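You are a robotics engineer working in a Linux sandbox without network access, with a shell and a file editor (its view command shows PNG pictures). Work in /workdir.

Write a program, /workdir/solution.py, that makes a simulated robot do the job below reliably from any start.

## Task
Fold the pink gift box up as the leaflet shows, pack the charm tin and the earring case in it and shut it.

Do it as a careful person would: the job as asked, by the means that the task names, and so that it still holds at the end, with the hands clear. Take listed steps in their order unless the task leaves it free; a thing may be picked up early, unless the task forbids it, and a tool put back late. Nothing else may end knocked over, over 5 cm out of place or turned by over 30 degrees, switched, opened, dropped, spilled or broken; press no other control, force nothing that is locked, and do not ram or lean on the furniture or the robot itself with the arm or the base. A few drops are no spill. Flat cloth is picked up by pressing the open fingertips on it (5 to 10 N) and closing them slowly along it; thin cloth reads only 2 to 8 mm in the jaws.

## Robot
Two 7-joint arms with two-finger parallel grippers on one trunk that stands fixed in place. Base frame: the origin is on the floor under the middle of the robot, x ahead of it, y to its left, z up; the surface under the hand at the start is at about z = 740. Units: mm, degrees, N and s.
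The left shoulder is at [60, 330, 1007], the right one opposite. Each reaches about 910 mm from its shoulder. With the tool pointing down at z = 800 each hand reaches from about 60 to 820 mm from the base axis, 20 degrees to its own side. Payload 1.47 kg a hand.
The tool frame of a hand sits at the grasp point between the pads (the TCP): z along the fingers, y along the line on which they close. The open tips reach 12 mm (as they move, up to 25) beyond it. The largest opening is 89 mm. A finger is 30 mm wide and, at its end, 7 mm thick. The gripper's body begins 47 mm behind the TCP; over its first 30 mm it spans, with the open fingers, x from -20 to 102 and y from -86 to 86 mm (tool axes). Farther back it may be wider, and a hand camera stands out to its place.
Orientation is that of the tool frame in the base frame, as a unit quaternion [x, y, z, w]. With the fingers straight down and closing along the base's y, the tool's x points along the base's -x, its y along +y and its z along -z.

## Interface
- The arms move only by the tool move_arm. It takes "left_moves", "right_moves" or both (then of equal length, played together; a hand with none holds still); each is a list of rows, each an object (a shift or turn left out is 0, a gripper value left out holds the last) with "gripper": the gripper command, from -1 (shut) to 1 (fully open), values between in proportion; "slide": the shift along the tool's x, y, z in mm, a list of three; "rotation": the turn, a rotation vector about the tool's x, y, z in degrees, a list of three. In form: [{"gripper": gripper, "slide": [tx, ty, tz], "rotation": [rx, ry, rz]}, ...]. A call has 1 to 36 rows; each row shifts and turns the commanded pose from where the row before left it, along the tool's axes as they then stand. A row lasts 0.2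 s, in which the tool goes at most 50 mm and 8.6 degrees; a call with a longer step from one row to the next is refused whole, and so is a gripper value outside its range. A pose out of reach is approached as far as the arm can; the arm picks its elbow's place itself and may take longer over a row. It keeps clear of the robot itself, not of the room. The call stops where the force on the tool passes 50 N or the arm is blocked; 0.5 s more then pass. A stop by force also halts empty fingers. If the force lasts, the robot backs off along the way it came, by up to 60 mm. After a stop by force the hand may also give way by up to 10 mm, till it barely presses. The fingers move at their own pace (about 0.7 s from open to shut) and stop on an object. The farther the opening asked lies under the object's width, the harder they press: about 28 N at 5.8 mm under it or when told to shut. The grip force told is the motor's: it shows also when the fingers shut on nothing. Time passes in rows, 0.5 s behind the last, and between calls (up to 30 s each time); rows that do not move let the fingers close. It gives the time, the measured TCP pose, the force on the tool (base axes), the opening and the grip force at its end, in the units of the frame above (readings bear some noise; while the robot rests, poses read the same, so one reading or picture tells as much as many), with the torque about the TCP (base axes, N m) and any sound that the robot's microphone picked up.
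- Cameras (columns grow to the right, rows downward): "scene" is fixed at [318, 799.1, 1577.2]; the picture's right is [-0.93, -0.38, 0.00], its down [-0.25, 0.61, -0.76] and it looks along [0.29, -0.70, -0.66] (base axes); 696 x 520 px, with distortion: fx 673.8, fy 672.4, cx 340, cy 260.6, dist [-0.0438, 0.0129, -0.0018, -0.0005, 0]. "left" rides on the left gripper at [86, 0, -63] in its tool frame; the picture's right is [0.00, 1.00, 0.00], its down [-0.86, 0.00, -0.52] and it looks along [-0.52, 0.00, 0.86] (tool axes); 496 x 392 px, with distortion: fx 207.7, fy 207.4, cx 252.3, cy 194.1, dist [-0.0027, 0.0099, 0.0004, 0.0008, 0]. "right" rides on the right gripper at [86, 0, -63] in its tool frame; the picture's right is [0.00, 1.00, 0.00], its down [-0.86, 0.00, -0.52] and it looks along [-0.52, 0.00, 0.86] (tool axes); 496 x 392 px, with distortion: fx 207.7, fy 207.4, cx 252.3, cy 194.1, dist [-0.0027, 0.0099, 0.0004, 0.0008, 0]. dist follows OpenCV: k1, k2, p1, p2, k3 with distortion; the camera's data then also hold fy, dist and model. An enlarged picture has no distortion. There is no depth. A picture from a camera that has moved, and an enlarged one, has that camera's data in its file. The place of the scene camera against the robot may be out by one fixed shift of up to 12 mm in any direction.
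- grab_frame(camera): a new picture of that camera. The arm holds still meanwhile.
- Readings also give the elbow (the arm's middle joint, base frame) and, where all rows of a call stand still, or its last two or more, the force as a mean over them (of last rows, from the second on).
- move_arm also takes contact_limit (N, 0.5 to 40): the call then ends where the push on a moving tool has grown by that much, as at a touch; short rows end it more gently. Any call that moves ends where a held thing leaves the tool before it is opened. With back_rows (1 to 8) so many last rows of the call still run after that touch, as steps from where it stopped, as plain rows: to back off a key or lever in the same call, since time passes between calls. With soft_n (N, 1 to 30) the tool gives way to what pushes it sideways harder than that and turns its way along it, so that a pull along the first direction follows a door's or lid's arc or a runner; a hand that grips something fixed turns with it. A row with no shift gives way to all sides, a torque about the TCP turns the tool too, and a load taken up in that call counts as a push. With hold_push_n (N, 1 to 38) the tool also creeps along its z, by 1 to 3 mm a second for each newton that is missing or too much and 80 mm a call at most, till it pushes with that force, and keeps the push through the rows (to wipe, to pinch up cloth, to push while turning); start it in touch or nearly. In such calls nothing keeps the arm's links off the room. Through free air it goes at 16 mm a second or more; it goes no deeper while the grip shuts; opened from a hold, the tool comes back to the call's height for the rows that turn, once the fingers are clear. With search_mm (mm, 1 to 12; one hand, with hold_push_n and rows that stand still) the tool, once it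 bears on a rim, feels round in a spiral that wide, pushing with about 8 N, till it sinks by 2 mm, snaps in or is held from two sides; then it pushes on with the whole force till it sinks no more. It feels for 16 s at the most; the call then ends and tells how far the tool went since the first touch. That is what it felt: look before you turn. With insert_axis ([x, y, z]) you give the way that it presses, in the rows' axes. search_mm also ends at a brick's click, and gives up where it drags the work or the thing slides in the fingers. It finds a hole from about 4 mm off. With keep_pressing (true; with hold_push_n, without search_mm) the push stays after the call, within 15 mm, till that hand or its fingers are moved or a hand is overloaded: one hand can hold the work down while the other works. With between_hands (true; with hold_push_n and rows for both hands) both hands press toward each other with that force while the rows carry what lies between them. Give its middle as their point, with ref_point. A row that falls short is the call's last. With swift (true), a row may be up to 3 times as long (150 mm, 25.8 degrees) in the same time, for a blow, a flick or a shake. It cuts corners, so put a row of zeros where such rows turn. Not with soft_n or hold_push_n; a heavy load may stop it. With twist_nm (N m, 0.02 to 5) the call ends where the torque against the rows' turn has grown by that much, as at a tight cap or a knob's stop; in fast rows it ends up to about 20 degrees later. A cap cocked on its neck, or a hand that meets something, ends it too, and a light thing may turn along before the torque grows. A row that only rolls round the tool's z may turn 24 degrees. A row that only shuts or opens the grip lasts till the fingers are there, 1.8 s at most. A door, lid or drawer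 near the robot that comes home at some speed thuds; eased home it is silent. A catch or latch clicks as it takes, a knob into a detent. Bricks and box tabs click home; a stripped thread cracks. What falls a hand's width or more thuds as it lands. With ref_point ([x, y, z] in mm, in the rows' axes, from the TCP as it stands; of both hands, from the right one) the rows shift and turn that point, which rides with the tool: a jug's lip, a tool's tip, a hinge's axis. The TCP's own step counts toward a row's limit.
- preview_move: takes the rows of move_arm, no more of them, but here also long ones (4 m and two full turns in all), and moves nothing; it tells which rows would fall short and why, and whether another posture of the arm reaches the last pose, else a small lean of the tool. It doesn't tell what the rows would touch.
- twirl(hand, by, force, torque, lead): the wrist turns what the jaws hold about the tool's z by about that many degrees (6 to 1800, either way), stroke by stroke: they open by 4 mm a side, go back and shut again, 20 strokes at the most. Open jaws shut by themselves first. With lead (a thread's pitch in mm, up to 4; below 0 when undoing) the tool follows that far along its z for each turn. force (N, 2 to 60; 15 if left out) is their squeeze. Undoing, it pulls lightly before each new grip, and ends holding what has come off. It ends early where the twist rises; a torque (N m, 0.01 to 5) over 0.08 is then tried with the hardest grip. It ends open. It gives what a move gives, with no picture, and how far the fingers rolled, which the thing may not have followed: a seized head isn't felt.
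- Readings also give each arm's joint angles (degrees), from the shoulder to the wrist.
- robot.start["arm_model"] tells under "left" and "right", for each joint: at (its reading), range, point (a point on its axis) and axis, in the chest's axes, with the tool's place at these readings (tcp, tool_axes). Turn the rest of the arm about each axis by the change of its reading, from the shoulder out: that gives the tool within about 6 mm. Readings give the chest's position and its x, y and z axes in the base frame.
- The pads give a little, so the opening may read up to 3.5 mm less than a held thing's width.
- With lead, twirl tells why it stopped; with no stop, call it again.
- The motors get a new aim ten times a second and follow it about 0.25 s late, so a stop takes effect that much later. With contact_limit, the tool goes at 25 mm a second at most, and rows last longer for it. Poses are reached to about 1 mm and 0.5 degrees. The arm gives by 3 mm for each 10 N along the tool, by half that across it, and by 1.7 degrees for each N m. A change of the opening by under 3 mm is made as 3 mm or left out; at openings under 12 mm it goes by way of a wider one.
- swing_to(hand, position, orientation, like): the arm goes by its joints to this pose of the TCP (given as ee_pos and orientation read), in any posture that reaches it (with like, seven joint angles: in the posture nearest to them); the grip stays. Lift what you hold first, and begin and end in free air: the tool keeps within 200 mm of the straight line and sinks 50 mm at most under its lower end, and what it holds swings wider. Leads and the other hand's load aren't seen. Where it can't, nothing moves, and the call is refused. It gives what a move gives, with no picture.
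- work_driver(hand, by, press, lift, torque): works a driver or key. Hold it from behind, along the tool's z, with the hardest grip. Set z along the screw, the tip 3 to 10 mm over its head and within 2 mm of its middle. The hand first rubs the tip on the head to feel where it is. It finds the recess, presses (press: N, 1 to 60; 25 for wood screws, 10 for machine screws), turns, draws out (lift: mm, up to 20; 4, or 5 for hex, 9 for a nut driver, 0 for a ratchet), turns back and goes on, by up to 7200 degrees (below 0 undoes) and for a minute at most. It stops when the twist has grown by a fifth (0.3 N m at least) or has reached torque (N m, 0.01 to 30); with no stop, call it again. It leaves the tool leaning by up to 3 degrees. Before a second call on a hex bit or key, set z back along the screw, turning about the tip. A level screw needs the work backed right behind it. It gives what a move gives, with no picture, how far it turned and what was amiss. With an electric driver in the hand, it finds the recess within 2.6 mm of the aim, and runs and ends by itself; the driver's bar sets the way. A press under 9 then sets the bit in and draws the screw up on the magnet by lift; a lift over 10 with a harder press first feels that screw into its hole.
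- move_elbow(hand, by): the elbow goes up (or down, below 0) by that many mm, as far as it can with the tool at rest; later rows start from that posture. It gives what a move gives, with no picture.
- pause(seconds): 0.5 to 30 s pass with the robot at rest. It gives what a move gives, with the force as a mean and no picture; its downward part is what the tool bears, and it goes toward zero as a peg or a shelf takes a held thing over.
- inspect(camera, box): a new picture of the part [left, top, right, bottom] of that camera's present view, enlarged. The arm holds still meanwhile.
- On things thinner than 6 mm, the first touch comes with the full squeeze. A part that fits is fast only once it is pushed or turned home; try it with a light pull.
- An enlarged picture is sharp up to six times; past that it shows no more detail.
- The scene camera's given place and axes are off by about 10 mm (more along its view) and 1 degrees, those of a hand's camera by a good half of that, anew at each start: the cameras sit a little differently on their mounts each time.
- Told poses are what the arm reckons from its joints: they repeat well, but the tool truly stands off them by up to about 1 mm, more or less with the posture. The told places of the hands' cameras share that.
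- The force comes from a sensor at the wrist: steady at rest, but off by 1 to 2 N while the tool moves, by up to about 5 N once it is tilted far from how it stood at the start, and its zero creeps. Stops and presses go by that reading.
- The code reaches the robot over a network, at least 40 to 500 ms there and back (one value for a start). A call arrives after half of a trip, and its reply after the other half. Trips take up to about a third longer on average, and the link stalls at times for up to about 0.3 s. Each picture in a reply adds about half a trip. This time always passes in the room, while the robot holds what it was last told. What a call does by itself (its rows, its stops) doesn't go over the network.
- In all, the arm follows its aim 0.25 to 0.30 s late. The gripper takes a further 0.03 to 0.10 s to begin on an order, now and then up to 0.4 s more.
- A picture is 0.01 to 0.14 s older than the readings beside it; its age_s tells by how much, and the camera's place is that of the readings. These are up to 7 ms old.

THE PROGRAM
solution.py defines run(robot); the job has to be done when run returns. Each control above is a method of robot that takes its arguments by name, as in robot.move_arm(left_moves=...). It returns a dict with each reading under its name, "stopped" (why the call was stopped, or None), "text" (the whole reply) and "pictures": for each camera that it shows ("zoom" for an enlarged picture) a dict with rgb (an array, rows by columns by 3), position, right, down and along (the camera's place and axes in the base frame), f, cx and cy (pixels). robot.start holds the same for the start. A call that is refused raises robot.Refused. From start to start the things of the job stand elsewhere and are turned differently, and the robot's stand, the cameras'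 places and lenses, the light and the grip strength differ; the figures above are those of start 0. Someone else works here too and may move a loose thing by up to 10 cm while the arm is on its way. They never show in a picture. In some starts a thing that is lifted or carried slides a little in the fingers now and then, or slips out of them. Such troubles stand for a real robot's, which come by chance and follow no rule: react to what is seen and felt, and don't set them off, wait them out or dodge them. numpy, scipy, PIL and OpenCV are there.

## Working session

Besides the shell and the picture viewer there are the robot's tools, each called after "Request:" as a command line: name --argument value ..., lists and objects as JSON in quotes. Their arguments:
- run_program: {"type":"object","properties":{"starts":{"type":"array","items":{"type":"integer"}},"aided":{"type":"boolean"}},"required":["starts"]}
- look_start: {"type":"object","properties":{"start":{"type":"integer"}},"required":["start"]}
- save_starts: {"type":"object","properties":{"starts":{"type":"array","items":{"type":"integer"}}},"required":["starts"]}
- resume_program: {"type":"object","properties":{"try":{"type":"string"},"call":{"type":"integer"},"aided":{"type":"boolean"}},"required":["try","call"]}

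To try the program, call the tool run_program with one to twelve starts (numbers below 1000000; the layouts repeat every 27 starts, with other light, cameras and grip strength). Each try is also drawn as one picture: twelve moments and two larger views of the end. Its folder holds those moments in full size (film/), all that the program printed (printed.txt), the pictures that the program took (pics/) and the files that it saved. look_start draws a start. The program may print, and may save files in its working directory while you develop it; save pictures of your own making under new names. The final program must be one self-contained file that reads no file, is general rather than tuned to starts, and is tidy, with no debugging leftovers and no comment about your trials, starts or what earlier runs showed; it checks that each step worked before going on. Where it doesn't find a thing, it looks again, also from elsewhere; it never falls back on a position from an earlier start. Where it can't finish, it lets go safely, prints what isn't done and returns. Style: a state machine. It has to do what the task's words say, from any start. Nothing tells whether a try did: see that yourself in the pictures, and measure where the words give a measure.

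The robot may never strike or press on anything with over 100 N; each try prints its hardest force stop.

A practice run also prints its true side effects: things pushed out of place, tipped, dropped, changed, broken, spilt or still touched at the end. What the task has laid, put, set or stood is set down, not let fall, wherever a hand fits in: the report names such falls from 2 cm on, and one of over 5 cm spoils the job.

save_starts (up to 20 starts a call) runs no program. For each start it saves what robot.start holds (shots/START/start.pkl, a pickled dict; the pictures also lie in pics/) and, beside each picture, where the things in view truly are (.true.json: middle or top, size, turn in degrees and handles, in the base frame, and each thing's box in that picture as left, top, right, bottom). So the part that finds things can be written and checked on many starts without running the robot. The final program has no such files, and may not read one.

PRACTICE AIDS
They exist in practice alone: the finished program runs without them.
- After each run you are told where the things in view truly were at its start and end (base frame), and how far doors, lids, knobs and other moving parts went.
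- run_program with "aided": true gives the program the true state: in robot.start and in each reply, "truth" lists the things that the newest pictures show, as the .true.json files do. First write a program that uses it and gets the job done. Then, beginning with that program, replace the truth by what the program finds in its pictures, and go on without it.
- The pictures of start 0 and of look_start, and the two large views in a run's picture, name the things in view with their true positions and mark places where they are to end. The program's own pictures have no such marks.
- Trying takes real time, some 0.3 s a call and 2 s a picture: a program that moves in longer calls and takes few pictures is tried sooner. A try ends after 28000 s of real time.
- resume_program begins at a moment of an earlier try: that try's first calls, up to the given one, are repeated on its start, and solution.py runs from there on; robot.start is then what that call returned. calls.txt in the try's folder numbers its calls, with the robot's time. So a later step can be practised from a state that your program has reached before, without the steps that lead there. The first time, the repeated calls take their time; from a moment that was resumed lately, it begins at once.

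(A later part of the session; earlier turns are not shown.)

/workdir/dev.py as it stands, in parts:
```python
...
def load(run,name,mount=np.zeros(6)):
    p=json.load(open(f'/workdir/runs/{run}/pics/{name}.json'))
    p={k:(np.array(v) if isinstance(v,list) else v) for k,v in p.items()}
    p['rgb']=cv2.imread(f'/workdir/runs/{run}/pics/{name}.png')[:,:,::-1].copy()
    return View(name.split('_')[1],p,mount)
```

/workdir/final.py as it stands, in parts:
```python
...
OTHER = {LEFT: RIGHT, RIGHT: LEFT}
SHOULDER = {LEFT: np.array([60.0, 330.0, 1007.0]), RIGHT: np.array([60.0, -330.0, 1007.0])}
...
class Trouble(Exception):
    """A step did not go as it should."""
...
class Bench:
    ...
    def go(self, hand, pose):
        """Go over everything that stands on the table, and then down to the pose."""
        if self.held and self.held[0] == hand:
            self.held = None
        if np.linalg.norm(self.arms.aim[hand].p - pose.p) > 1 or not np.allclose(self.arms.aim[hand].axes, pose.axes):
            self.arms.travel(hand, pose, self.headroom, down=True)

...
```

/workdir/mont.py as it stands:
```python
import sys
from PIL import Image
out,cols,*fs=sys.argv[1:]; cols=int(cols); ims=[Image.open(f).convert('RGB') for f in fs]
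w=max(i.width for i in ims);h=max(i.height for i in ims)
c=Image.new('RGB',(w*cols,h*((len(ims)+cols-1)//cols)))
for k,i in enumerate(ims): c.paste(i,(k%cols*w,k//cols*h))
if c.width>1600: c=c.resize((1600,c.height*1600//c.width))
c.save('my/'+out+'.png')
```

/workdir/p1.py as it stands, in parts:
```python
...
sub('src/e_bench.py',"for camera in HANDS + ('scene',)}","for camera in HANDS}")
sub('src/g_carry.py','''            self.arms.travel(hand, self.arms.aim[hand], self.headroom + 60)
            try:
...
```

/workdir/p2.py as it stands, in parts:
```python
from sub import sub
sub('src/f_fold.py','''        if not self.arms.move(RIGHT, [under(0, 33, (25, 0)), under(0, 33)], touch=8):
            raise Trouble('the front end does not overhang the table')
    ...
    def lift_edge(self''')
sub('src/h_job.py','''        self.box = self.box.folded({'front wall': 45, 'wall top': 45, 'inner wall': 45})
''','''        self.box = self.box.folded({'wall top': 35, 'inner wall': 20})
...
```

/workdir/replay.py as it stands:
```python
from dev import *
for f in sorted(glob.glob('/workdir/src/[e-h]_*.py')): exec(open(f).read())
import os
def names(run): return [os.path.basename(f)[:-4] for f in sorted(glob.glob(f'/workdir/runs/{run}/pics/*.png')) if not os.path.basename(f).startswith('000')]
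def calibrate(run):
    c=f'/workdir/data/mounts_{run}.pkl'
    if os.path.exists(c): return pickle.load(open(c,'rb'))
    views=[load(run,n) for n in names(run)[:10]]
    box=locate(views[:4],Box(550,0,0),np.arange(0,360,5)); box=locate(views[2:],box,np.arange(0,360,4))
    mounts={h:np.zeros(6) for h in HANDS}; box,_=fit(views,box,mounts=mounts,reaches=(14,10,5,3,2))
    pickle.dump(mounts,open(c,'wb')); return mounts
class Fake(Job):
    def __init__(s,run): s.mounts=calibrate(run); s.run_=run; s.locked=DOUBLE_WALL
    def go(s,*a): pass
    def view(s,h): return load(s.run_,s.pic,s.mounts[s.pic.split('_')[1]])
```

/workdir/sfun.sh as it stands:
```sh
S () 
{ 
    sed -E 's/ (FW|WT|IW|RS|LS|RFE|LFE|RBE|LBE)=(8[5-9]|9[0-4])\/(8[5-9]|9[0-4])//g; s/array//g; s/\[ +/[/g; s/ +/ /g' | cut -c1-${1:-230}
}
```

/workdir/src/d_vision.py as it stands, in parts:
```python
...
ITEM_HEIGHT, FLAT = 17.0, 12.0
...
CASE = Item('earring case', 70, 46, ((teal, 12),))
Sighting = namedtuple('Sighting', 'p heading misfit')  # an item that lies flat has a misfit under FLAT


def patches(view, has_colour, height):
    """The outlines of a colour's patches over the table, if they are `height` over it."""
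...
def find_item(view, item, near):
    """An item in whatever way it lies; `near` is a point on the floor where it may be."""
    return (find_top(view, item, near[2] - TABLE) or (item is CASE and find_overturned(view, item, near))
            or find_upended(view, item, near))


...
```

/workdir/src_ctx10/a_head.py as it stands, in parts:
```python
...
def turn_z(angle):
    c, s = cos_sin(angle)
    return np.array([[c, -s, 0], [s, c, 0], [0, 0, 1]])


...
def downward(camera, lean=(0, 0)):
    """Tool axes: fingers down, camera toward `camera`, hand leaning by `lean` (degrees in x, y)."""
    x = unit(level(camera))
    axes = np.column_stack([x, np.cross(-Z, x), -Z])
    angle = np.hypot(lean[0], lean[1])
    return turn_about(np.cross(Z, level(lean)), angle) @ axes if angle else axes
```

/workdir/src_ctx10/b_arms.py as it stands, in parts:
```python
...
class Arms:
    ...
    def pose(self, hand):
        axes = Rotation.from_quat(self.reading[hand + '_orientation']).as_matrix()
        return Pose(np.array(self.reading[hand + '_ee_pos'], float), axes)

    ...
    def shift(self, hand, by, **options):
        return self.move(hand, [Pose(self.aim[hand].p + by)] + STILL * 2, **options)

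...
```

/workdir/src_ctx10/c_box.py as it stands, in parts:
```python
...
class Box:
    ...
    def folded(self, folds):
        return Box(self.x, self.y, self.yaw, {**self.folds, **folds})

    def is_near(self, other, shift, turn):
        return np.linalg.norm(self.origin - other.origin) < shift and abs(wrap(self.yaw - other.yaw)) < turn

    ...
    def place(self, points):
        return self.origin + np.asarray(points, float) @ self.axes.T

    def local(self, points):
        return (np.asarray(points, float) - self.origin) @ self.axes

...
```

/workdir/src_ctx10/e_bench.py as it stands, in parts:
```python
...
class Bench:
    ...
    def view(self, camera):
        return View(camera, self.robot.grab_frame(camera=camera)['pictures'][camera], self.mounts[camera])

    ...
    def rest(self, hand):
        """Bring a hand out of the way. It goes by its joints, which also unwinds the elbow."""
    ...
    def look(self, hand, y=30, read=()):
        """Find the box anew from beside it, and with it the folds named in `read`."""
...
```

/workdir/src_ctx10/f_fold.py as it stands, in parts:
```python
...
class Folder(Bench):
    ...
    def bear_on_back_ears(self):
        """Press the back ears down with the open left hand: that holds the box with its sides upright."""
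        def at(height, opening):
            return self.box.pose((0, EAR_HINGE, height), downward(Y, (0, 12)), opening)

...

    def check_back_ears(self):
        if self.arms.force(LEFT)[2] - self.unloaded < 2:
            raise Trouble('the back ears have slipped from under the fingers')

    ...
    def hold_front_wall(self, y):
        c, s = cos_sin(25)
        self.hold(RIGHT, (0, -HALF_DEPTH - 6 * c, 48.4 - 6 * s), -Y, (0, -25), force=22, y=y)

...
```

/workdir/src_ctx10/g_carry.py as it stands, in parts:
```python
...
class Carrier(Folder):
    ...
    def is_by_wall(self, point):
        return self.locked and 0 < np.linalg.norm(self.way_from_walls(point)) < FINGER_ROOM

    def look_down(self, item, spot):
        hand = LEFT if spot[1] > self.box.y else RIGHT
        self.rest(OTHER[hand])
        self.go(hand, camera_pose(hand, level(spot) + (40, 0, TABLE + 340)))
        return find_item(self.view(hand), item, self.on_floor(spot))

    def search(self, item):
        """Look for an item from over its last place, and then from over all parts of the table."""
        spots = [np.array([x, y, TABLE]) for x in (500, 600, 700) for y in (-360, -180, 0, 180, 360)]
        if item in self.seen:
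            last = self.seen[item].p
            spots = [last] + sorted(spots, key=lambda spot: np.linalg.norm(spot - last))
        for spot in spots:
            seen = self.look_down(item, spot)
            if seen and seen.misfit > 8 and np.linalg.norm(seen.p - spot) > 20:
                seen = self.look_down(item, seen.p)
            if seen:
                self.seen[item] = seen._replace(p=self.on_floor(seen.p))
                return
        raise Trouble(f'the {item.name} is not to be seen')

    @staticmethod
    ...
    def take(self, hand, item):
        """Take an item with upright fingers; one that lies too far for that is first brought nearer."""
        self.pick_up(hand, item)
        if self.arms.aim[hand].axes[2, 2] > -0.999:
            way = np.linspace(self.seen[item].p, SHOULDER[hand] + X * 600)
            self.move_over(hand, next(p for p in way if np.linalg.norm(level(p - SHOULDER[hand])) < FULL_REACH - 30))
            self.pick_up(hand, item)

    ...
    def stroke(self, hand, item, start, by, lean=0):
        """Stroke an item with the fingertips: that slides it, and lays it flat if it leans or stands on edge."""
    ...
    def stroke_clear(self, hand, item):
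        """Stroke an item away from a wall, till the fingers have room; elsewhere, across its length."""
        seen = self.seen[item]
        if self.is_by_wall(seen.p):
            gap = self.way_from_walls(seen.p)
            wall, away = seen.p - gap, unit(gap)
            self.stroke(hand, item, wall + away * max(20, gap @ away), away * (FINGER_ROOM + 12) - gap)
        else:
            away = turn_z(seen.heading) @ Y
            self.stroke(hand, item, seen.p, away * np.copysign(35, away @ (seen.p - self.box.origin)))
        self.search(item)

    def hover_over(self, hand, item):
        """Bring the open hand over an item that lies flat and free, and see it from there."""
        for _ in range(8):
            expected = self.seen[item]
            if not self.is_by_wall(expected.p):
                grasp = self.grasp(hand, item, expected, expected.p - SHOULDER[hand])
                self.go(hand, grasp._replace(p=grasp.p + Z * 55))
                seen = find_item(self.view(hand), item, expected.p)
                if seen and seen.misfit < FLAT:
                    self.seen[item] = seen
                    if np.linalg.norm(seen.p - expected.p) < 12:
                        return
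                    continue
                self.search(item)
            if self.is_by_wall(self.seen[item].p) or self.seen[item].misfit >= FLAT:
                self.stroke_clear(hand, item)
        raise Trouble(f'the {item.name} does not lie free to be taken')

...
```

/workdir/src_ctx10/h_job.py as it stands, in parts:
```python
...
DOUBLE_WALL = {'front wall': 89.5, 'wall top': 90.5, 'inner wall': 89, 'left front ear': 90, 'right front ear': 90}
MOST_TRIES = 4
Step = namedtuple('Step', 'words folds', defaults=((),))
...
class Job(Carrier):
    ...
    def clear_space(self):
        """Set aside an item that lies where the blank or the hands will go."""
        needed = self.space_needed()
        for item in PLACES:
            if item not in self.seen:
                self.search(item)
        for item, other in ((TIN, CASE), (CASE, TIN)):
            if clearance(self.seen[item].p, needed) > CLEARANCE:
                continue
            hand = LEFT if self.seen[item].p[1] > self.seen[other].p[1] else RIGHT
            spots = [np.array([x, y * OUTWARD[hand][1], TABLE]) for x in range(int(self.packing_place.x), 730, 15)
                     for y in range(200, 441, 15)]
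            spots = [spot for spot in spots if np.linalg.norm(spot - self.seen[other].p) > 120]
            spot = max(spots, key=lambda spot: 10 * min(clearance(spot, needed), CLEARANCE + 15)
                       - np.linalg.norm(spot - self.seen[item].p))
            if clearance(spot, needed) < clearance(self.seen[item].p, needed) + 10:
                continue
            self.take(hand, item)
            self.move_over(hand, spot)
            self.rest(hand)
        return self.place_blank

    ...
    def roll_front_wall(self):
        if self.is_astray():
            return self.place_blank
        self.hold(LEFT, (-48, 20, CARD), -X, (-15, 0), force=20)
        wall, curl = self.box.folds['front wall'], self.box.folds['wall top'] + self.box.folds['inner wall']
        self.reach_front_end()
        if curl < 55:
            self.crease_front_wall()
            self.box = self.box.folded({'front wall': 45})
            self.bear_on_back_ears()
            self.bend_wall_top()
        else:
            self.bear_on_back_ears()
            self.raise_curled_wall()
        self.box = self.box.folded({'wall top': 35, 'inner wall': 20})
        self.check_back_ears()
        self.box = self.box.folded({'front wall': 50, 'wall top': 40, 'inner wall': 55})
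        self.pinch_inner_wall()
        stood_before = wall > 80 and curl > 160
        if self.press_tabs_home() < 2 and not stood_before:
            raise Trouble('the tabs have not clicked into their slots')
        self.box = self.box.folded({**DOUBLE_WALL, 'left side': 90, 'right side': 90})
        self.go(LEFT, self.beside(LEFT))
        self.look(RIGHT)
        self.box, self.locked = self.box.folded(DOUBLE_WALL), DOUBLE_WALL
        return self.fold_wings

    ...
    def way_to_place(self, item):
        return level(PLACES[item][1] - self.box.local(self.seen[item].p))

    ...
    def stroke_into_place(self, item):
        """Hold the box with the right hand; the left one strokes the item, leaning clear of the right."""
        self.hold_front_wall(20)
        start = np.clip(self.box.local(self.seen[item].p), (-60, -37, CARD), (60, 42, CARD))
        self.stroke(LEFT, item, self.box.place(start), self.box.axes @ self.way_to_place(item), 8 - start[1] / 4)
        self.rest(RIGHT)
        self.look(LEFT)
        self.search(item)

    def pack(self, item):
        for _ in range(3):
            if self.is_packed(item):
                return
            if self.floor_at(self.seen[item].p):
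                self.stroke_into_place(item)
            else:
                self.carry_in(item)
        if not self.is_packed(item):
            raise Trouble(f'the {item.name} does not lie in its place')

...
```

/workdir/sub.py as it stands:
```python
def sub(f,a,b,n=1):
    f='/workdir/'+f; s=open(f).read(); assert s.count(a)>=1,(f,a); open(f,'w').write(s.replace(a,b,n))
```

```bash
cd /workdir; . ./sfun.sh; for n in 101 103 106; do echo "--- $n"; grep -E 'trial|after|TROUBLE' logs/$n.txt | sed -E 's/ (RFE|LFE|FW|WT|IW)=[-0-9]+\/[-0-9]+//g; s/ oF\[[^]]*\]//' | S 200; done
```

```text
--- 101
159 trial 0 498.0 -2.0 -87.4 l[3.9 63.3 38.6] F[3.2 1. 9.4] w77.5 | true [498.0, -1.0, 741.0] -87.0 err[1. -0.] -0.4 RS=92/73 LS=86/74
163 after | true [497.0, 1.0, 741.0] -87.0 err[3. 0.9] -0.4 RS=73/73 LS=73/74
166 trial 3 497.1 -2.0 -87.4 l[3.6 64.5 37.5] F[0.8 0.3 9.7] w76.9 | true [497.0, 1.0, 741.0] -87.0 err[3. -0.] -0.4 RS=92/73 LS=92/74
170 after | true [496.0, 3.0, 741.0] -87.0 err[5. 0.9] -0.4 RS=73/73 LS=69/74
173 trial -3 495.9 6.0 -87.4 l[0.3 65.2 39.8] F[-2.6 -0.4 13.9] w78.1 | true [496.0, 3.0, 742.0] -87.0 err[-3. 0.] -0.4 RS=92/73 LS=92/74
177 after | true [496.0, 3.0, 741.0] -87.0 err[-3. 0.] -0.4 RS=73/73 LS=74/74
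180 trial 5 496.2 -2.0 -87.4 l[2.6 64.6 37.4] F[0.6 0. 9.8] w77.2 | true [496.0, 3.0, 741.0] -87.0 err[5. 0.] -0.4 RS=92/73 LS=92/74
184 after | true [496.0, 3.0, 741.0] -87.0 err[5. 0.] -0.4 RS=73/73 LS=74/74
187 trial -5 495.8 8.0 -87.4 l[-0.6 65.4 38.3] F[-2.9 0.1 11.6] w77.2 | true [496.0, 3.0, 741.0] -87.0 err[-5. -0.] -0.4 RS=92/73 LS=92/74
191 after | true [496.0, 3.0, 741.0] -87.0 err[-5. -0.] -0.4 RS=73/73 LS=74/74
194 trial 7 496.3 -4.0 -87.4 l[2.2 64.6 36.9] F[0. 0.9 8.5] w77.2 | true [496.0, 3.0, 741.0] -87.0 err[7. -0.] -0.4 RS=92/73 LS=92/74
198 after | true [496.0, 3.0, 741.0] -87.0 err[7. -0.] -0.4 RS=73/73 LS=74/74
201 trial -7 495.7 10.0 -87.4 l[0. 65.6 37.5] F[-1.6 -0. 11.4] w77.5 | true [496.0, 3.0, 741.0] -87.0 err[-7. 0.] -0.4 RS=92/73 LS=92/74
205 after | true [496.0, 3.0, 741.0] -87.0 err[-7. 0.] -0.4 RS=73/73 LS=74/74
208 trial 9 496.4 -6.0 -87.4 l[2.9 63. 35.3] F[2.7 0.3 6.7] w76.9 | true [497.0, 11.0, 741.0] -87.0 err[16.9 -1.4] -0.4 RS=92/73 LS=91/74
212 after | true [496.0, 13.0, 741.0] -87.0 err[19. -0.4] -0.4 RS=73/73 LS=74/74
215 trial -9 495.6 22.0 -87.4 l[0.2 64.7 36.8] F[-2. -0.4 10.5] w77.5 | true [496.0, 13.0, 741.0] -87.0 err[-9. -0.] -0.4 RS=92/73 LS=92/74
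219 after | true [496.0, 13.0, 741.0] -87.0 err[-9. -0.] -0.4 RS=73/73 LS=74/74
--- 103
123 trial 0 446.0 0.0 -89.5 l[1.9 66.3 39.1] F[1.1 0.2 10.7] w78.5 | true [446.0, 1.0, 741.0] -89.0 err[1. -0.] -0.5 RS=92/72 LS=92/73
127 after | true [445.0, 3.0, 741.0] -89.0 err[3. 1.] -0.5 RS=73/72 LS=73/73
130 trial 3 445.0 0.0 -89.5 l[3.2 64.9 39. ] F[1.5 0. 11.2] w79.3 | true [445.0, 3.0, 741.0] -89.0 err[3. -0.] -0.5 RS=92/72 LS=92/73
134 after | true [445.0, 4.0, 741.0] -89.0 err[4. -0.] -0.5 RS=73/72 LS=73/73
137 trial -3 445.0 7.0 -89.5 l[-0.2 66.2 39.2] F[-2.8 -0.5 13.5] w78.5 | true [445.0, 4.0, 741.0] -89.0 err[-3. 0.] -0.5 RS=92/72 LS=92/73
141 after | true [444.0, 3.0, 741.0] -89.0 err[-4. 1.] -0.5 RS=73/72 LS=73/73
144 trial 5 444.0 -2.0 -89.5 l[3.3 64.4 37.6] F[1.4 -0.1 10. ] w78.5 | true [444.0, 3.0, 741.0] -89.0 err[5. -0.] -0.5 RS=92/72 LS=92/73
148 after | true [444.0, 5.0, 741.0] -89.0 err[7. -0.] -0.5 RS=73/72 LS=73/73
151 trial -5 444.0 10.0 -89.5 l[0.8 66.2 39.2] F[-2.6 -0.6 12.9] w78.5 | true [444.0, 5.0, 742.0] -89.0 err[-5. 0.] -0.5 RS=92/72 LS=92/73
155 after | true [443.0, 5.0, 741.0] -89.0 err[-5. 1.] -0.5 RS=73/72 LS=73/73
158 trial 7 443.1 -2.0 -89.5 l[2.5 64.7 37.2] F[0.8 -0.2 9.5] w78.8 | true [443.0, 5.0, 741.0] -89.0 err[7. 0.] -0.5 RS=92/72 LS=92/73
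162 after | true [442.0, 6.0, 741.0] -89.0 err[8. 1.] -0.5 RS=73/72 LS=73/73
165 trial -7 441.9 13.0 -89.5 l[0.5 66.4 38.1] F[-2.7 -0.2 11.8] w78.5 | true [442.0, 6.0, 741.0] -89.0 err[-7. -0.] -0.5 RS=92/72 LS=92/73
169 after | true [442.0, 6.0, 741.0] -89.0 err[-7. -0.] -0.5 RS=73/72 LS=73/73
172 trial 9 442.1 -3.0 -89.5 l[1.5 64.9 35.7] F[1.3 0.6 8. ] w78.0 | true [442.0, 9.0, 741.0] -89.0 err[12. -0.] -0.5 RS=92/72 LS=92/73
176 after | true [442.0, 9.0, 741.0] -89.0 err[12. -0.] -0.5 RS=72/72 LS=72/73
179 trial -9 441.9 18.0 -89.5 l[1. 65.6 38.1] F[-2.3 0. 11. ] w79.3 | true [442.0, 9.0, 741.0] -89.0 err[-9. -0.] -0.5 RS=92/72 LS=92/73
183 after | true [442.0, 9.0, 741.0] -89.0 err[-9. -0.] -0.5 RS=73/72 LS=73/73
--- 106
174 trial 0 449.0 -2.0 -87.4 l[0.4 63.7 32.7] F[-0. -0.1 5.5] w78.5 | true [448.0, -1.0, 741.0] -87.0 err[1. 1.] -0.4 RS=91/73 LS=92/72
177 after | true [448.0, -1.0, 741.0] -87.0 err[1. 1.] -0.4 RS=73/73 LS=72/72
180 trial 3 448.1 -4.0 -87.4 l[3.4 64.2 38.1] F[2.7 0.6 11.9] w78.8 | true [448.0, -1.0, 741.0] -87.0 err[3. -0.] -0.4 RS=92/73 LS=92/72
184 after | true [448.0, 0.0, 741.0] -87.0 err[4. -0.] -0.4 RS=73/73 LS=72/72
187 trial -3 447.9 3.0 -87.4 l[1.7 64.4 36. ] F[0.3 -0.3 7.2] w78.5 | true [448.0, 0.0, 741.0] -87.0 err[-3. 0.] -0.4 RS=92/73 LS=92/72
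190 after | true [448.0, 0.0, 741.0] -87.0 err[-3. 0.] -0.4 RS=73/73 LS=72/72
193 trial 5 448.2 -5.0 -87.4 l[2.6 63.4 37.5] F[1.6 -0.1 9.5] w78.8 | true [448.0, 0.0, 741.0] -87.0 err[5. -0.] -0.4 RS=92/73 LS=92/72
197 after | true [447.0, 1.0, 741.0] -87.0 err[6. 1.] -0.4 RS=73/73 LS=72/72
200 trial -5 446.8 6.0 -87.4 l[1.1 65. 39.3] F[-1.7 -0.3 13.4] w79.3 | true [447.0, 1.0, 741.0] -87.0 err[-5. 0.] -0.4 RS=92/73 LS=92/72
204 after | true [447.0, 1.0, 741.0] -87.0 err[-5. 0.] -0.4 RS=73/73 LS=72/72
207 trial 7 447.3 -6.0 -87.4 l[2.5 64.4 37.1] F[1.4 0.1 9.1] w78.8 | true [447.0, 1.0, 741.0] -87.0 err[7. -0.] -0.4 RS=92/73 LS=92/72
211 after | true [446.0, 3.0, 741.0] -87.0 err[9. 0.9] -0.4 RS=73/73 LS=72/72
214 trial -7 445.7 10.0 -87.4 l[0.9 65.7 38.4] F[-1.4 -0.4 11.6] w78.8 | true [446.0, 3.0, 741.0] -87.0 err[-7. 0.] -0.4 RS=92/73 LS=92/72
218 after | true [446.0, 3.0, 741.0] -87.0 err[-7. 0.] -0.4 RS=73/73 LS=72/72
221 trial 9 446.4 -6.0 -87.4 l[3.6 62.4 35. ] F[3.3 -0.3 6.2] w78.0 | true [447.0, 12.0, 741.0] -87.0 err[17.9 -1.4] -0.4 RS=92/73 LS=92/72
225 after | true [447.0, 13.0, 741.0] -87.0 err[18.9 -1.4] -0.4 RS=73/73 LS=72/72
228 trial -9 446.6 22.0 -87.4 l[1. 64.9 38.1] F[-1.3 -0.2 11. ] w79.3 | true [447.0, 13.0, 741.0] -87.0 err[-9. 0.] -0.4 RS=92/73 LS=92/72
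232 after | true [447.0, 13.0, 741.0] -87.0 err[-9. 0.] -0.4 RS=73/73 LS=72/72
```

```bash
cd /workdir; ls runs/074_start0/pics/*.png | tail -20 | xargs -n1 basename | tr '\n' ' '; f=$(ls runs/074_start0/pics/*.png | tail -18); set -- $f; python mont.py c11c 4 $1 $2 ${15} ${16} $(ls runs/074_start13/pics/*.png | tail -4); . ./sfun.sh; grep -l 073_start0 logs/*; sed -n '/== fold_ears/,$p' $(grep -l '073_start0' logs/* | head -1) | head -30 | S 260
```

```text
179_right.png 186_right.png 196_left.png 197_right.png 204_left.png 205_right.png 211_left.png 212_right.png 219_left.png 220_right.png 226_left.png 227_right.png 234_left.png 235_right.png 241_left.png 242_right.png 249_left.png 250_right.png 256_left.png 257_right.png logs/096.txt
147 == fold_ears -> roll_front_wall | true [496.0, -4.0, 742.0] -87.0 err[-0.6 0. ] 0.0 RS=73/72 RFE=80/79 LS=73/74 LFE=78/79
151 press r[126.7 19.3 191. ] F[-0.3 -0.2 0.2] oF[-1.9 -3.2 19.4] w0.0 | true [496.0, -4.0, 741.0] -87.0 err[-0.6 0. ] 0.0 RS=73/72 RFE=80/79 LS=73/74 LFE=78/79
152 look 0.86 | true [496.0, -4.0, 741.0] -87.0 err[-0.4 0.2] 0.1 RS=73/73 RFE=80/79 LS=73/74 LFE=78/78
157 crease_front_wall r[15.4 -155.6 34. ] F[-0.2 -0.3 0.3] oF[-0.3 -2.4 19.9] w0.0 | true [497.0, -4.0, 741.0] -87.0 err[-0.5 -0.8] 0.1 FW=42/0 RS=71/73 RFE=80/79 LS=70/74 LFE=79/78
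160 stop stopped in row 26 (left hand): the held thing left the tool;
161 bear_on_back_ears l[2.6 63. 33.7] F[3.1 0.6 7.1] oF[-0.4 0. 0.1] w77.2 | true [494.0, 7.0, 741.0] -87.0 err[10.6 1.6] 0.1 FW=38/45 RS=92/73 RFE=88/79 LS=74/74 LFE=79/78
163 bend_wall_top r[43.9 -38.9 48.8] F[0.9 0.2 10.7] oF[2.1 0.9 2.7] w60.5 | true [499.0, 13.0, 741.0] -87.0 err[16.4 -3.7] 0.1 FW=91/45 WT=41/0 IW=43/0 RS=92/73 RFE=90/79 LS=79/74 LFE=107/78
164 stop stopped in row 14 (right hand): the held thing left the tool
165 stop stopped in row 2 (right hand): the held thing left the tool;
172 pinch_inner_wall TROUBLE the inner wall is not against the front wall | true [499.0, 15.0, 741.0] -86.0 err[18.4 -3.8] -0.9 FW=84/50 WT=30/40 IW=77/55 RS=92/73 RFE=92/79 LS=83/74 LFE=92/78
172 roll_front_wall TROUBLE the inner wall is not against the front wall | true [499.0, 15.0, 741.0] -86.0 err[18.4 -3.8] -0.9 FW=84/50 WT=30/40 IW=77/55 RS=92/73 RFE=92/79 LS=83/74 LFE=92/78
181 look 0.91 | true [539.0, 16.0, 742.0] -80.0 err[-0.1 -0.6] -0.2 FW=51/49 WT=23/30 IW=41/36 RS=72/72 RFE=80/79 LS=73/73 LFE=79/79
181 recover | true [539.0, 16.0, 742.0] -80.0 err[-0.1 -0.6] -0.2 FW=51/49 WT=23/30 IW=41/36 RS=72/72 RFE=80/79 LS=73/73 LFE=79/79
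181 == roll_front_wall -> place_blank | true [539.0, 16.0, 742.0] -80.0 err[-0.1 -0.6] -0.2 FW=51/49 WT=23/30 IW=41/36 RS=72/72 RFE=80/79 LS=73/73 LFE=79/79
184 look 0.97 | true [539.0, 16.0, 742.0] -80.0 err[0.1 -0.2] -0.2 FW=51/49 WT=23/30 IW=41/36 RS=72/72 RFE=80/79 LS=73/73 LFE=79/77
190 press r[47.5 24.6 6.2] F[0.4 -1.9 10.7] oF[-0.7 -1.8 10.1] w0.0 | true [539.0, 16.0, 741.0] -80.0 err[0.1 -0.2] -0.2 FW=51/49 WT=23/30 IW=41/36 RS=72/72 RFE=80/79 LS=73/73 LFE=79/77
192 == place_blank -> place_blank | true [498.0, -2.0, 741.0] -86.0 err[-2. -4.] -4.0 FW=48/49 WT=23/30 IW=41/36 RS=72/72 RFE=79/79 LS=73/73 LFE=78/77
195 look 0.95 | true [498.0, -2.0, 741.0] -86.0 err[-0.3 0.1] 0.4 FW=48/47 WT=23/29 IW=41/36 RS=72/71 RFE=79/79 LS=73/73 LFE=78/76
200 press r[48. 26.6 6.2] F[1. -3.3 11. ] oF[-1.4 -1.7 9.9] w0.0 | true [498.0, -2.0, 741.0] -86.0 err[-0.3 0.1] 0.4 FW=48/47 WT=23/29 IW=41/36 RS=72/71 RFE=79/79 LS=73/73 LFE=78/76
202 == place_blank -> place_blank | true [497.0, -2.0, 741.0] -86.0 err[-2. -3.] -4.0 FW=48/47 WT=23/29 IW=41/36 RS=72/71 RFE=79/79 LS=73/73 LFE=78/76
205 look 0.95 | true [497.0, -2.0, 741.0] -86.0 err[-0.3 0.2] 0.2 FW=48/45 WT=23/30 IW=41/38 RS=72/73 RFE=79/79 LS=73/73 LFE=78/79
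210 press r[47. 26.9 6. ] F[0.4 -1.6 10. ] oF[-1.4 -2.1 10.2] w0.0 | true [497.0, -2.0, 741.0] -86.0 err[-0.3 0.2] 0.2 FW=48/45 WT=23/30 IW=41/38 RS=72/73 RFE=79/79 LS=73/73 LFE=78/79
212 == place_blank -> place_blank | true [497.0, -2.0, 742.0] -86.0 err[-2. -3.] -4.0 FW=48/45 WT=23/30 IW=41/38 RS=72/73 RFE=79/79 LS=73/73 LFE=78/79
215 look 0.95 | true [497.0, -2.0, 742.0] -86.0 err[-0. 0.6] 0.1 FW=48/45 WT=23/28 IW=41/38 RS=72/71 RFE=79/78 LS=73/73 LFE=78/79
220 press r[46.1 26.9 6.3] F[-0.1 -3.2 10.7] oF[-1.5 -1.9 9.6] w0.0 | true [497.0, -2.0, 741.0] -86.0 err[-0. 0.6] 0.1 FW=48/45 WT=23/28 IW=41/38 RS=72/71 RFE=79/78 LS=73/73 LFE=78/79
222 == place_blank -> place_blank | true [497.0, -1.0, 741.0] -86.0 err[-1. -3.] -4.0 FW=48/45 WT=23/28 IW=41/38 RS=72/71 RFE=79/78 LS=73/73 LFE=78/79
225 look 0.93 | true [497.0, -1.0, 741.0] -86.0 err[0.5 -0.5] -0.1 FW=48/45 WT=23/29 IW=41/39 RS=72/73 RFE=79/78 LS=73/73 LFE=78/79
225 == place_blank -> fold_sides | true [497.0, -1.0, 741.0] -86.0 err[0.5 -0.5] -0.1 FW=48/45 WT=23/29 IW=41/39 RS=72/73 RFE=79/78 LS=73/73 LFE=78/79
225 == fold_sides -> fold_ears | true [497.0, -1.0, 741.0] -86.0 err[0.5 -0.5] -0.1 FW=48/45 WT=23/29 IW=41/39 RS=72/73 RFE=79/78 LS=73/73 LFE=78/79
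228 stand_sides | true [497.0, 0.0, 742.0] -86.0 err[1.5 -0.6] -0.1 FW=47/45 WT=23/29 IW=41/39 RS=73/73 RFE=80/78 LS=73/73 LFE=79/79
```

View /workdir/my/c11c.png

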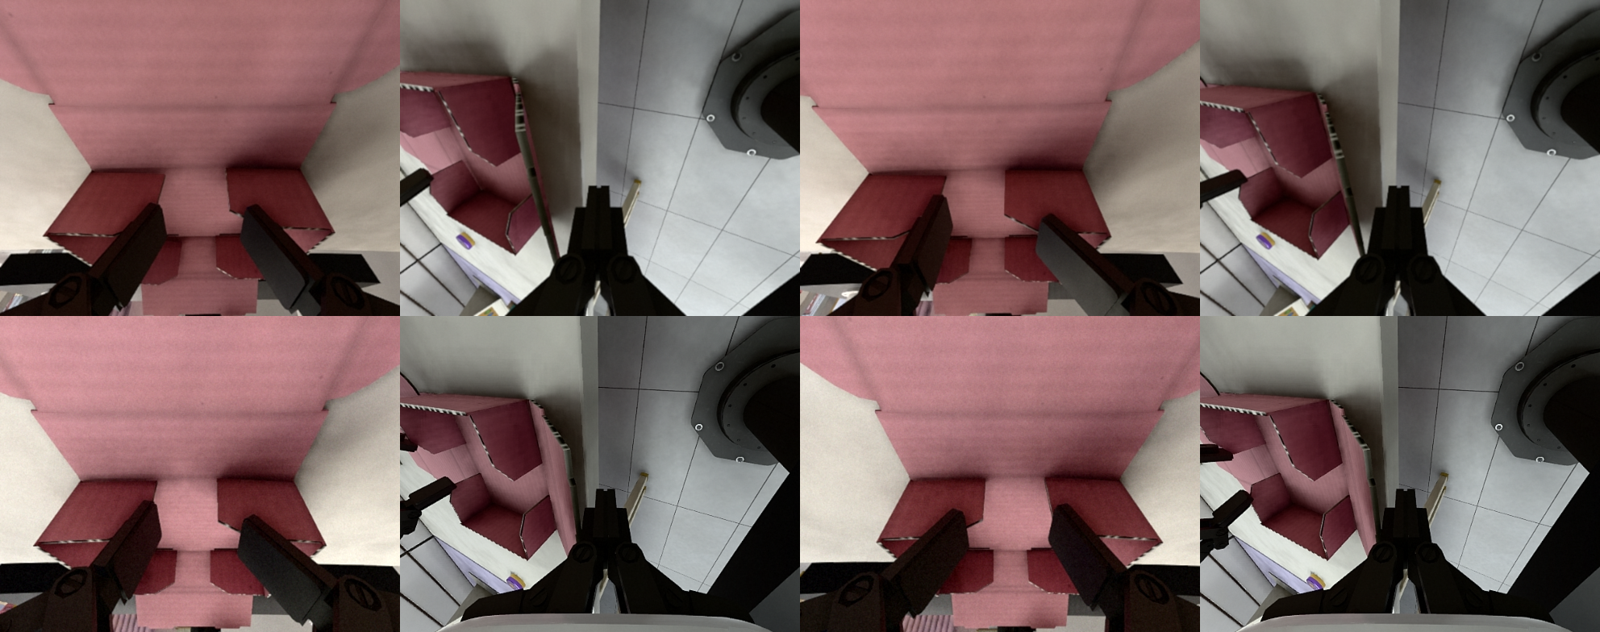

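```bash
cd /workdir; cat > t30.py <<'E'
from replay import *
import re
for run,log in (('074_start0',101),('074_start13',103),('074_start16',106)):
    m=calibrate(run); ns=[n for n in names(run)[-18:] if 'left' in n]
    L=[l for l in open(f'logs/{log}.txt') if ' trial ' in l]
    for n,l in zip(ns,L):
        dx,x,y,yaw=map(float,l.split()[2:6]); true=eval(re.search(r'true (\[.*?\])',l).group(1))
        v=load(run,n,m['left'])
        box=Box(x,y,yaw).folded({'front wall':42,'left side':91,'right side':91,'left front ear':80,'right front ear':80,'left back ear':88,'right back ear':88})
        out=[]
        for start in (91,74):
            t=time.time()
            b=box.folded({'left side':start})
            b,s=fit([v],b,['left side','right side','left back ear','right back ear'],reaches=(20,10,5,3,2))
            out.append(f"err {b.x-true[0]:.1f} {b.y-true[1]:.1f} {b.yaw-yaw:.1f} sh {s:.2f} LS {b.folds['left side']:.0f} RS {b.folds['right side']:.0f} E {b.folds['left back ear']:.0f} {b.folds['right back ear']:.0f}")
        print(run[4:],dx,f'off {true[1]-y:.0f}',*out,sep=' | ')
E
python t30.py
```

```text
start0 | 0.0 | off 1 | err -2.4 -1.1 0.1 sh 0.50 LS 80 RS 88 E 88 88 | err -2.4 -1.1 0.1 sh 0.50 LS 80 RS 88 E 88 88
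start0 | 3.0 | off 3 | err -1.4 -2.0 0.1 sh 0.52 LS 87 RS 89 E 88 88 | err -0.9 -2.3 0.1 sh 0.57 LS 86 RS 91 E 88 88
start0 | -3.0 | off -3 | err -1.3 -0.6 0.4 sh 0.54 LS 89 RS 87 E 88 88 | err -0.9 -0.4 0.4 sh 0.53 LS 89 RS 87 E 88 88
start0 | 5.0 | off 5 | err -0.1 -2.8 0.4 sh 0.56 LS 86 RS 92 E 88 90 | err -0.1 -2.9 0.4 sh 0.54 LS 86 RS 92 E 88 90
start0 | -5.0 | off -5 | err -0.7 0.4 0.3 sh 0.55 LS 93 RS 86 E 90 88 | err -0.6 0.5 0.3 sh 0.50 LS 91 RS 86 E 89 88
start0 | 7.0 | off 7 | err -0.3 -2.7 0.5 sh 0.55 LS 85 RS 92 E 88 90 | err -0.2 -2.7 0.5 sh 0.54 LS 85 RS 92 E 88 90
start0 | -7.0 | off -7 | err -0.7 0.2 0.4 sh 0.55 LS 93 RS 86 E 90 88 | err -0.6 0.4 0.4 sh 0.50 LS 91 RS 86 E 88 88
start0 | 9.0 | off 17 | err 0.9 -0.6 0.1 sh 0.48 LS 92 RS 92 E 88 90 | err -0.8 -2.0 0.9 sh 0.55 LS 83 RS 93 E 88 90
start0 | -9.0 | off -9 | err -0.8 0.7 0.7 sh 0.56 LS 93 RS 85 E 90 88 | err -1.3 0.5 0.6 sh 0.58 LS 92 RS 86 E 91 88
start13 | 0.0 | off 1 | err 0.9 -0.2 0.3 sh 0.89 LS 92 RS 92 E 88 87 | err 0.9 -0.2 0.3 sh 0.89 LS 92 RS 92 E 87 87
start13 | 3.0 | off 3 | err 1.1 -1.3 0.2 sh 0.87 LS 92 RS 92 E 88 87 | err 1.1 -1.3 0.2 sh 0.87 LS 92 RS 92 E 88 87
start13 | -3.0 | off -3 | err 0.7 -1.0 0.2 sh 0.87 LS 92 RS 92 E 88 88 | err 0.7 -1.0 0.3 sh 0.87 LS 92 RS 92 E 88 88
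start13 | 5.0 | off 5 | err 1.2 -0.4 0.4 sh 0.81 LS 91 RS 91 E 87 88 | err 1.2 -0.4 0.4 sh 0.81 LS 91 RS 91 E 87 88
start13 | -5.0 | off -5 | err 1.0 -0.8 0.4 sh 0.81 LS 92 RS 92 E 87 87 | err 1.0 -0.8 0.4 sh 0.81 LS 92 RS 92 E 87 87
start13 | 7.0 | off 7 | err 1.5 -0.8 0.5 sh 0.82 LS 92 RS 92 E 88 87 | err 1.5 -0.8 0.5 sh 0.81 LS 92 RS 92 E 88 87
start13 | -7.0 | off -7 | err 1.2 -0.4 0.4 sh 0.83 LS 92 RS 92 E 87 87 | err 1.2 -0.4 0.4 sh 0.83 LS 92 RS 92 E 87 87
start13 | 9.0 | off 12 | err 1.0 -1.0 0.5 sh 0.76 LS 92 RS 92 E 88 89 | err 1.0 -1.0 0.5 sh 0.75 LS 91 RS 92 E 88 89
start13 | -9.0 | off -9 | err 0.9 -0.7 0.6 sh 0.82 LS 92 RS 92 E 88 88 | err 0.9 -0.8 0.6 sh 0.82 LS 92 RS 92 E 88 88
start16 | 0.0 | off 1 | err -1.0 0.8 0.3 sh 0.82 LS 92 RS 90 E 87 86 | err -1.0 0.7 0.3 sh 0.83 LS 91 RS 90 E 87 86
start16 | 3.0 | off 3 | err -0.9 0.2 0.2 sh 0.70 LS 91 RS 91 E 88 88 | err -0.9 0.1 0.2 sh 0.70 LS 91 RS 92 E 88 89
start16 | -3.0 | off -3 | err -2.0 1.4 0.3 sh 0.70 LS 92 RS 90 E 89 86 | err -2.0 1.4 0.3 sh 0.70 LS 92 RS 90 E 89 86
start16 | 5.0 | off 5 | err -1.2 0.9 0.2 sh 0.75 LS 92 RS 92 E 89 87 | err -1.2 0.8 0.2 sh 0.75 LS 91 RS 92 E 89 88
start16 | -5.0 | off -5 | err -0.9 1.4 0.3 sh 0.69 LS 92 RS 91 E 89 85 | err -0.9 1.2 0.4 sh 0.76 LS 92 RS 91 E 88 85
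start16 | 7.0 | off 7 | err -0.7 0.7 0.2 sh 0.69 LS 91 RS 92 E 88 88 | err -0.7 0.6 0.2 sh 0.72 LS 91 RS 92 E 87 88
start16 | -7.0 | off -7 | err -1.1 1.0 0.3 sh 0.66 LS 92 RS 90 E 89 86 | err -1.2 1.0 0.3 sh 0.66 LS 92 RS 90 E 89 86
start16 | 9.0 | off 18 | err -0.3 0.5 0.3 sh 0.64 LS 95 RS 92 E 89 89 | err -1.0 -0.2 0.6 sh 0.76 LS 91 RS 92 E 88 88
start16 | -9.0 | off -9 | err -1.2 1.1 0.7 sh 0.78 LS 92 RS 91 E 89 88 | err -1.2 1.0 0.7 sh 0.77 LS 92 RS 91 E 89 87
```

```bash
cd /workdir; python - <<'E'
from sub import sub
sub('src/f_fold.py',"return self.box.pose((0, EAR_HINGE, height), downward(Y, (0, 12)), opening)","return self.box.pose((-2, EAR_HINGE, height), downward(Y, (0, 12)), opening)")
sub('src/f_fold.py','''    def check_back_ears(self):
''','''    def hold_by_back_ears(self):
        """A finger that slips off an ear shoves the box aside; the hold is then taken anew."""
        self.bear_on_back_ears()
        for _ in range(2):
            upright = self.box.folded({f'{hand} {part}': 90 for hand in HANDS for part in ('side', 'back ear')})
            if fit([self.view(LEFT)], upright, reaches=(20, 10, 5, 3, 2))[0].is_near(self.box, 7, 3):
                return
            self.arms.shift(LEFT, Z * 60, step=10)
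            self.look(LEFT)
            self.bear_on_back_ears()

    def check_back_ears(self):
''')
sub('src/h_job.py','self.bear_on_back_ears()','self.hold_by_back_ears()',2)
sub('src/h_job.py','MOST_TRIES = 4','MOST_TRIES = 6')
sub('src/h_job.py','''        self.hold_front_wall(20)
        start = np.clip(self.box.local(self.seen[item].p), (-60, -37, CARD), (60, 42, CARD))
        self.stroke(LEFT, item, self.box.place(start), self.box.axes @ self.way_to_place(item), 8 - start[1] / 4)
''','''        self.hold_front_wall(20)
        seen, way = self.seen[item], self.box.axes @ self.way_to_place(item)
        across = turn_z(seen.heading) @ Y
        if seen.misfit >= FLAT and abs(way @ across) < 20:
            way = across * np.copysign(35, across @ (self.box.origin - seen.p))
        start = np.clip(self.box.local(seen.p), (-60, -37, CARD), (60, 42, CARD))
        self.stroke(LEFT, item, self.box.place(start), way, 8 - start[1] / 4)
''')
sub('src/h_job.py','''    def pack(self, item):
        for _ in range(3):''','''    def pack(self, item):
        for _ in range(4):''')
sub('src/g_carry.py','''        for spot in spots:
            seen = self.look_down(item, spot)
            if seen and seen.misfit > 8 and np.linalg.norm(seen.p - spot) > 20:
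                seen = self.look_down(item, seen.p)
            if seen:
''','''        for spot in spots:
            seen = self.look_down(item, spot)
            if seen and seen.misfit > 8 and np.linalg.norm(seen.p - spot) > 20:
                seen = self.look_down(item, seen.p)
            if seen and seen.misfit >= FLAT:  # it may only be glare that hides a part of its top
                aside = self.look_down(item, seen.p + Y * np.copysign(80, seen.p[1] - self.box.y))
                seen = aside if aside and aside.misfit < FLAT else seen
            if seen:
''')
sub('src/g_carry.py','''        """Stroke an item away from a wall, till the fingers have room; elsewhere, across its length."""
        seen = self.seen[item]
''','''        """Stroke an item away from a wall, till the fingers have room; elsewhere, across its length."""
        seen = self.seen[item]
        self.rest(OTHER[hand])
''')
sub('src/g_carry.py','''        for _ in range(8):
            expected = self.seen[item]
            if not self.is_by_wall(expected.p):
                grasp = self.grasp(hand, item, expected, expected.p - SHOULDER[hand])
                self.go(hand, grasp._replace(p=grasp.p + Z * 55))
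                seen = find_item(self.view(hand), item, expected.p)
                if seen and seen.misfit < FLAT:
                    self.seen[item] = seen
                    if np.linalg.norm(seen.p - expected.p) < 12:
                        return
                    continue
                self.search(item)
            if self.is_by_wall(self.seen[item].p) or self.seen[item].misfit >= FLAT:
                self.stroke_clear(hand, item)
        raise''','''        just_seen = False
        for _ in range(8):
            expected = self.seen[item]
            if self.is_by_wall(expected.p) or (just_seen and expected.misfit >= FLAT):
                self.stroke_clear(hand, item)
            else:
                grasp = self.grasp(hand, item, expected, expected.p - SHOULDER[hand])
                if just_seen:
                    self.rest(OTHER[hand])
                self.go(hand, grasp._replace(p=grasp.p + Z * 55))
                seen = find_item(self.view(hand), item, expected.p)
                if seen and seen.misfit < FLAT:
                    self.seen[item] = seen
                    if np.linalg.norm(seen.p - expected.p) < 12:
                        return
                elif seen and just_seen and np.linalg.norm(seen.p - expected.p) < 45:
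                    return
                else:
                    self.search(item)
            just_seen = True
        raise''')
E
sed -n '/def hover_over/,/def pick_up/p' src/g_carry.py
```

```text
    def hover_over(self, hand, item):
        """Bring the open hand over an item that lies flat and free, and see it from there."""
        just_seen = False
        for _ in range(8):
            expected = self.seen[item]
            if self.is_by_wall(expected.p) or (just_seen and expected.misfit >= FLAT):
                self.stroke_clear(hand, item)
            else:
                grasp = self.grasp(hand, item, expected, expected.p - SHOULDER[hand])
                if just_seen:
                    self.rest(OTHER[hand])
                self.go(hand, grasp._replace(p=grasp.p + Z * 55))
                seen = find_item(self.view(hand), item, expected.p)
                if seen and seen.misfit < FLAT:
                    self.seen[item] = seen
                    if np.linalg.norm(seen.p - expected.p) < 12:
                        return
                elif seen and just_seen and np.linalg.norm(seen.p - expected.p) < 45:
                    return
                else:
                    self.search(item)
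            just_seen = True
        raise Trouble(f'the {item.name} does not lie free to be taken')

    def pick_up(self, hand, item):
```

```bash
cd /workdir; python - <<'E'
from sub import sub
s=open('src/g_carry.py').read()
a=s.index("        just_seen = False\n"); b=s.index("        raise Trouble(f'the {item.name} does not lie free")
s=s[:a]+'''        for attempt in range(8):
            self.rest(OTHER[hand])
            expected = self.seen[item]
            if self.is_by_wall(expected.p) or expected.misfit == FLAT:
                self.stroke_clear(hand, item)
                continue
            grasp = self.grasp(hand, item, expected, expected.p - SHOULDER[hand])
            self.go(hand, grasp._replace(p=grasp.p + Z * 55))
            seen = find_item(self.view(hand), item, expected.p)
            if seen and seen.misfit < FLAT:
                self.seen[item] = seen
                if np.linalg.norm(seen.p - expected.p) < 12:
                    return
            elif attempt and seen and np.linalg.norm(seen.p - expected.p) < 45:
                return  # it shows only in part, but has just been seen to lie flat
            else:
                self.search(item)
'''+s[b:]
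open('src/g_carry.py','w').write(s)
sub('src/g_carry.py','''        seen = self.seen[item]
        self.rest(OTHER[hand])
''','''        seen = self.seen[item]
''')
sub('src/g_carry.py','if seen and seen.misfit >= FLAT:  # it may','if seen and seen.misfit == FLAT:  # it may')
sub('src/h_job.py','if seen.misfit >= FLAT and abs(way','if seen.misfit == FLAT and abs(way')
sub('src/h_job.py','''        self.rest(OTHER[hand])
        self.take(hand, item)
        start, axes''','''        self.take(hand, item)
        start, axes''')
sub('src/d_vision.py',"""Sighting = namedtuple('Sighting', 'p heading misfit')  # an item that lies flat has a misfit under FLAT
""","""Sighting = namedtuple('Sighting', 'p heading misfit')  # misfit: under FLAT if flat, FLAT if not, inf if a guess
""")
E
cat src/[a-h]_*.py > final.py; python unused.py final.py; awk 'length>120' final.py; python -c "import final"
```

```text
(no output)
```

```bash
cd /workdir; cat > t31.py <<'E'
from replay import *
def old(red, green, blue): return (green - blue > 0.25 * green + 0.02) & (red > np.maximum(green, DARK))
from multiprocessing import Pool
def job(run):
    out=[]; ns=names(run)
    for n in ns[:10]+ns[-14:]:
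        v=load(run,n,np.zeros(6))
        a=[cv2.minAreaRect(h) for h in patches(v,old,17)]; b=[cv2.minAreaRect(h) for h in patches(v,gold,17)]
        new=[r for r in b if not any(np.linalg.norm(np.subtract(r[0],q[0]))<25 for q in a)]
        if new: out.append((n,[(np.round(r[0]).tolist(),np.round(r[1]).tolist()) for r in new][:3]))
    return run,out
runs=[r for r in sorted(os.listdir('runs')) if r[:3] in('065','071','074','073')]
with Pool(2) as p:
    for r,o in p.map(job,runs):
        if o: print(r,len(o),str(o)[:300])
print(len(runs))
E
time python t31.py
```

```text
065_start227 1 [('308_right', [([540.0, -16.0], [5.0, 7.0])])]
065_start229 1 [('293_right', [([554.0, -22.0], [10.0, 15.0])])]
065_start230 1 [('311_right', [([550.0, -27.0], [16.0, 17.0])])]
065_start234 1 [('326_right', [([552.0, -26.0], [12.0, 17.0])])]
065_start235 2 [('017_left', [([506.0, 80.0], [12.0, 12.0])]), ('354_right', [([539.0, -11.0], [4.0, 9.0])])]
071_start271 2 [('025_right', [([670.0, 210.0], [14.0, 14.0])]), ('323_right', [([542.0, -19.0], [10.0, 20.0])])]
071_start272 1 [('327_right', [([535.0, -25.0], [12.0, 11.0])])]
071_start273 1 [('313_right', [([537.0, -31.0], [7.0, 10.0])])]
071_start278 1 [('017_left', [([430.0, 273.0], [11.0, 8.0])])]
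071_start292 1 [('329_right', [([557.0, -17.0], [13.0, 10.0])])]
071_start293 1 [('320_right', [([535.0, -11.0], [11.0, 13.0])])]
073_start10 1 [('341_right', [([547.0, -19.0], [15.0, 13.0])])]
073_start11 1 [('326_right', [([534.0, -21.0], [14.0, 14.0])])]
073_start3 2 [('306_left', [([592.0, -22.0], [48.0, 7.0])]), ('314_left', [([594.0, -23.0], [7.0, 52.0])])]
073_start4 2 [('383_right', [([547.0, -9.0], [53.0, 51.0])]), ('385_right', [([540.0, -10.0], [45.0, 46.0])])]
073_start8 1 [('030_right', [([446.0, 259.0], [17.0, 11.0])])]
074_start2 1 [('443_right', [([539.0, -16.0], [16.0, 17.0])])]
074_start3 2 [('300_left', [([591.0, -26.0], [47.0, 6.0])]), ('336_left', [([597.0, -27.0], [46.0, 7.0])])]
074_start4 1 [('422_right', [([541.0, -15.0], [11.0, 13.0])])]
47
real	0m32.560s
user	0m54.522s
sys	0m6.647s
```

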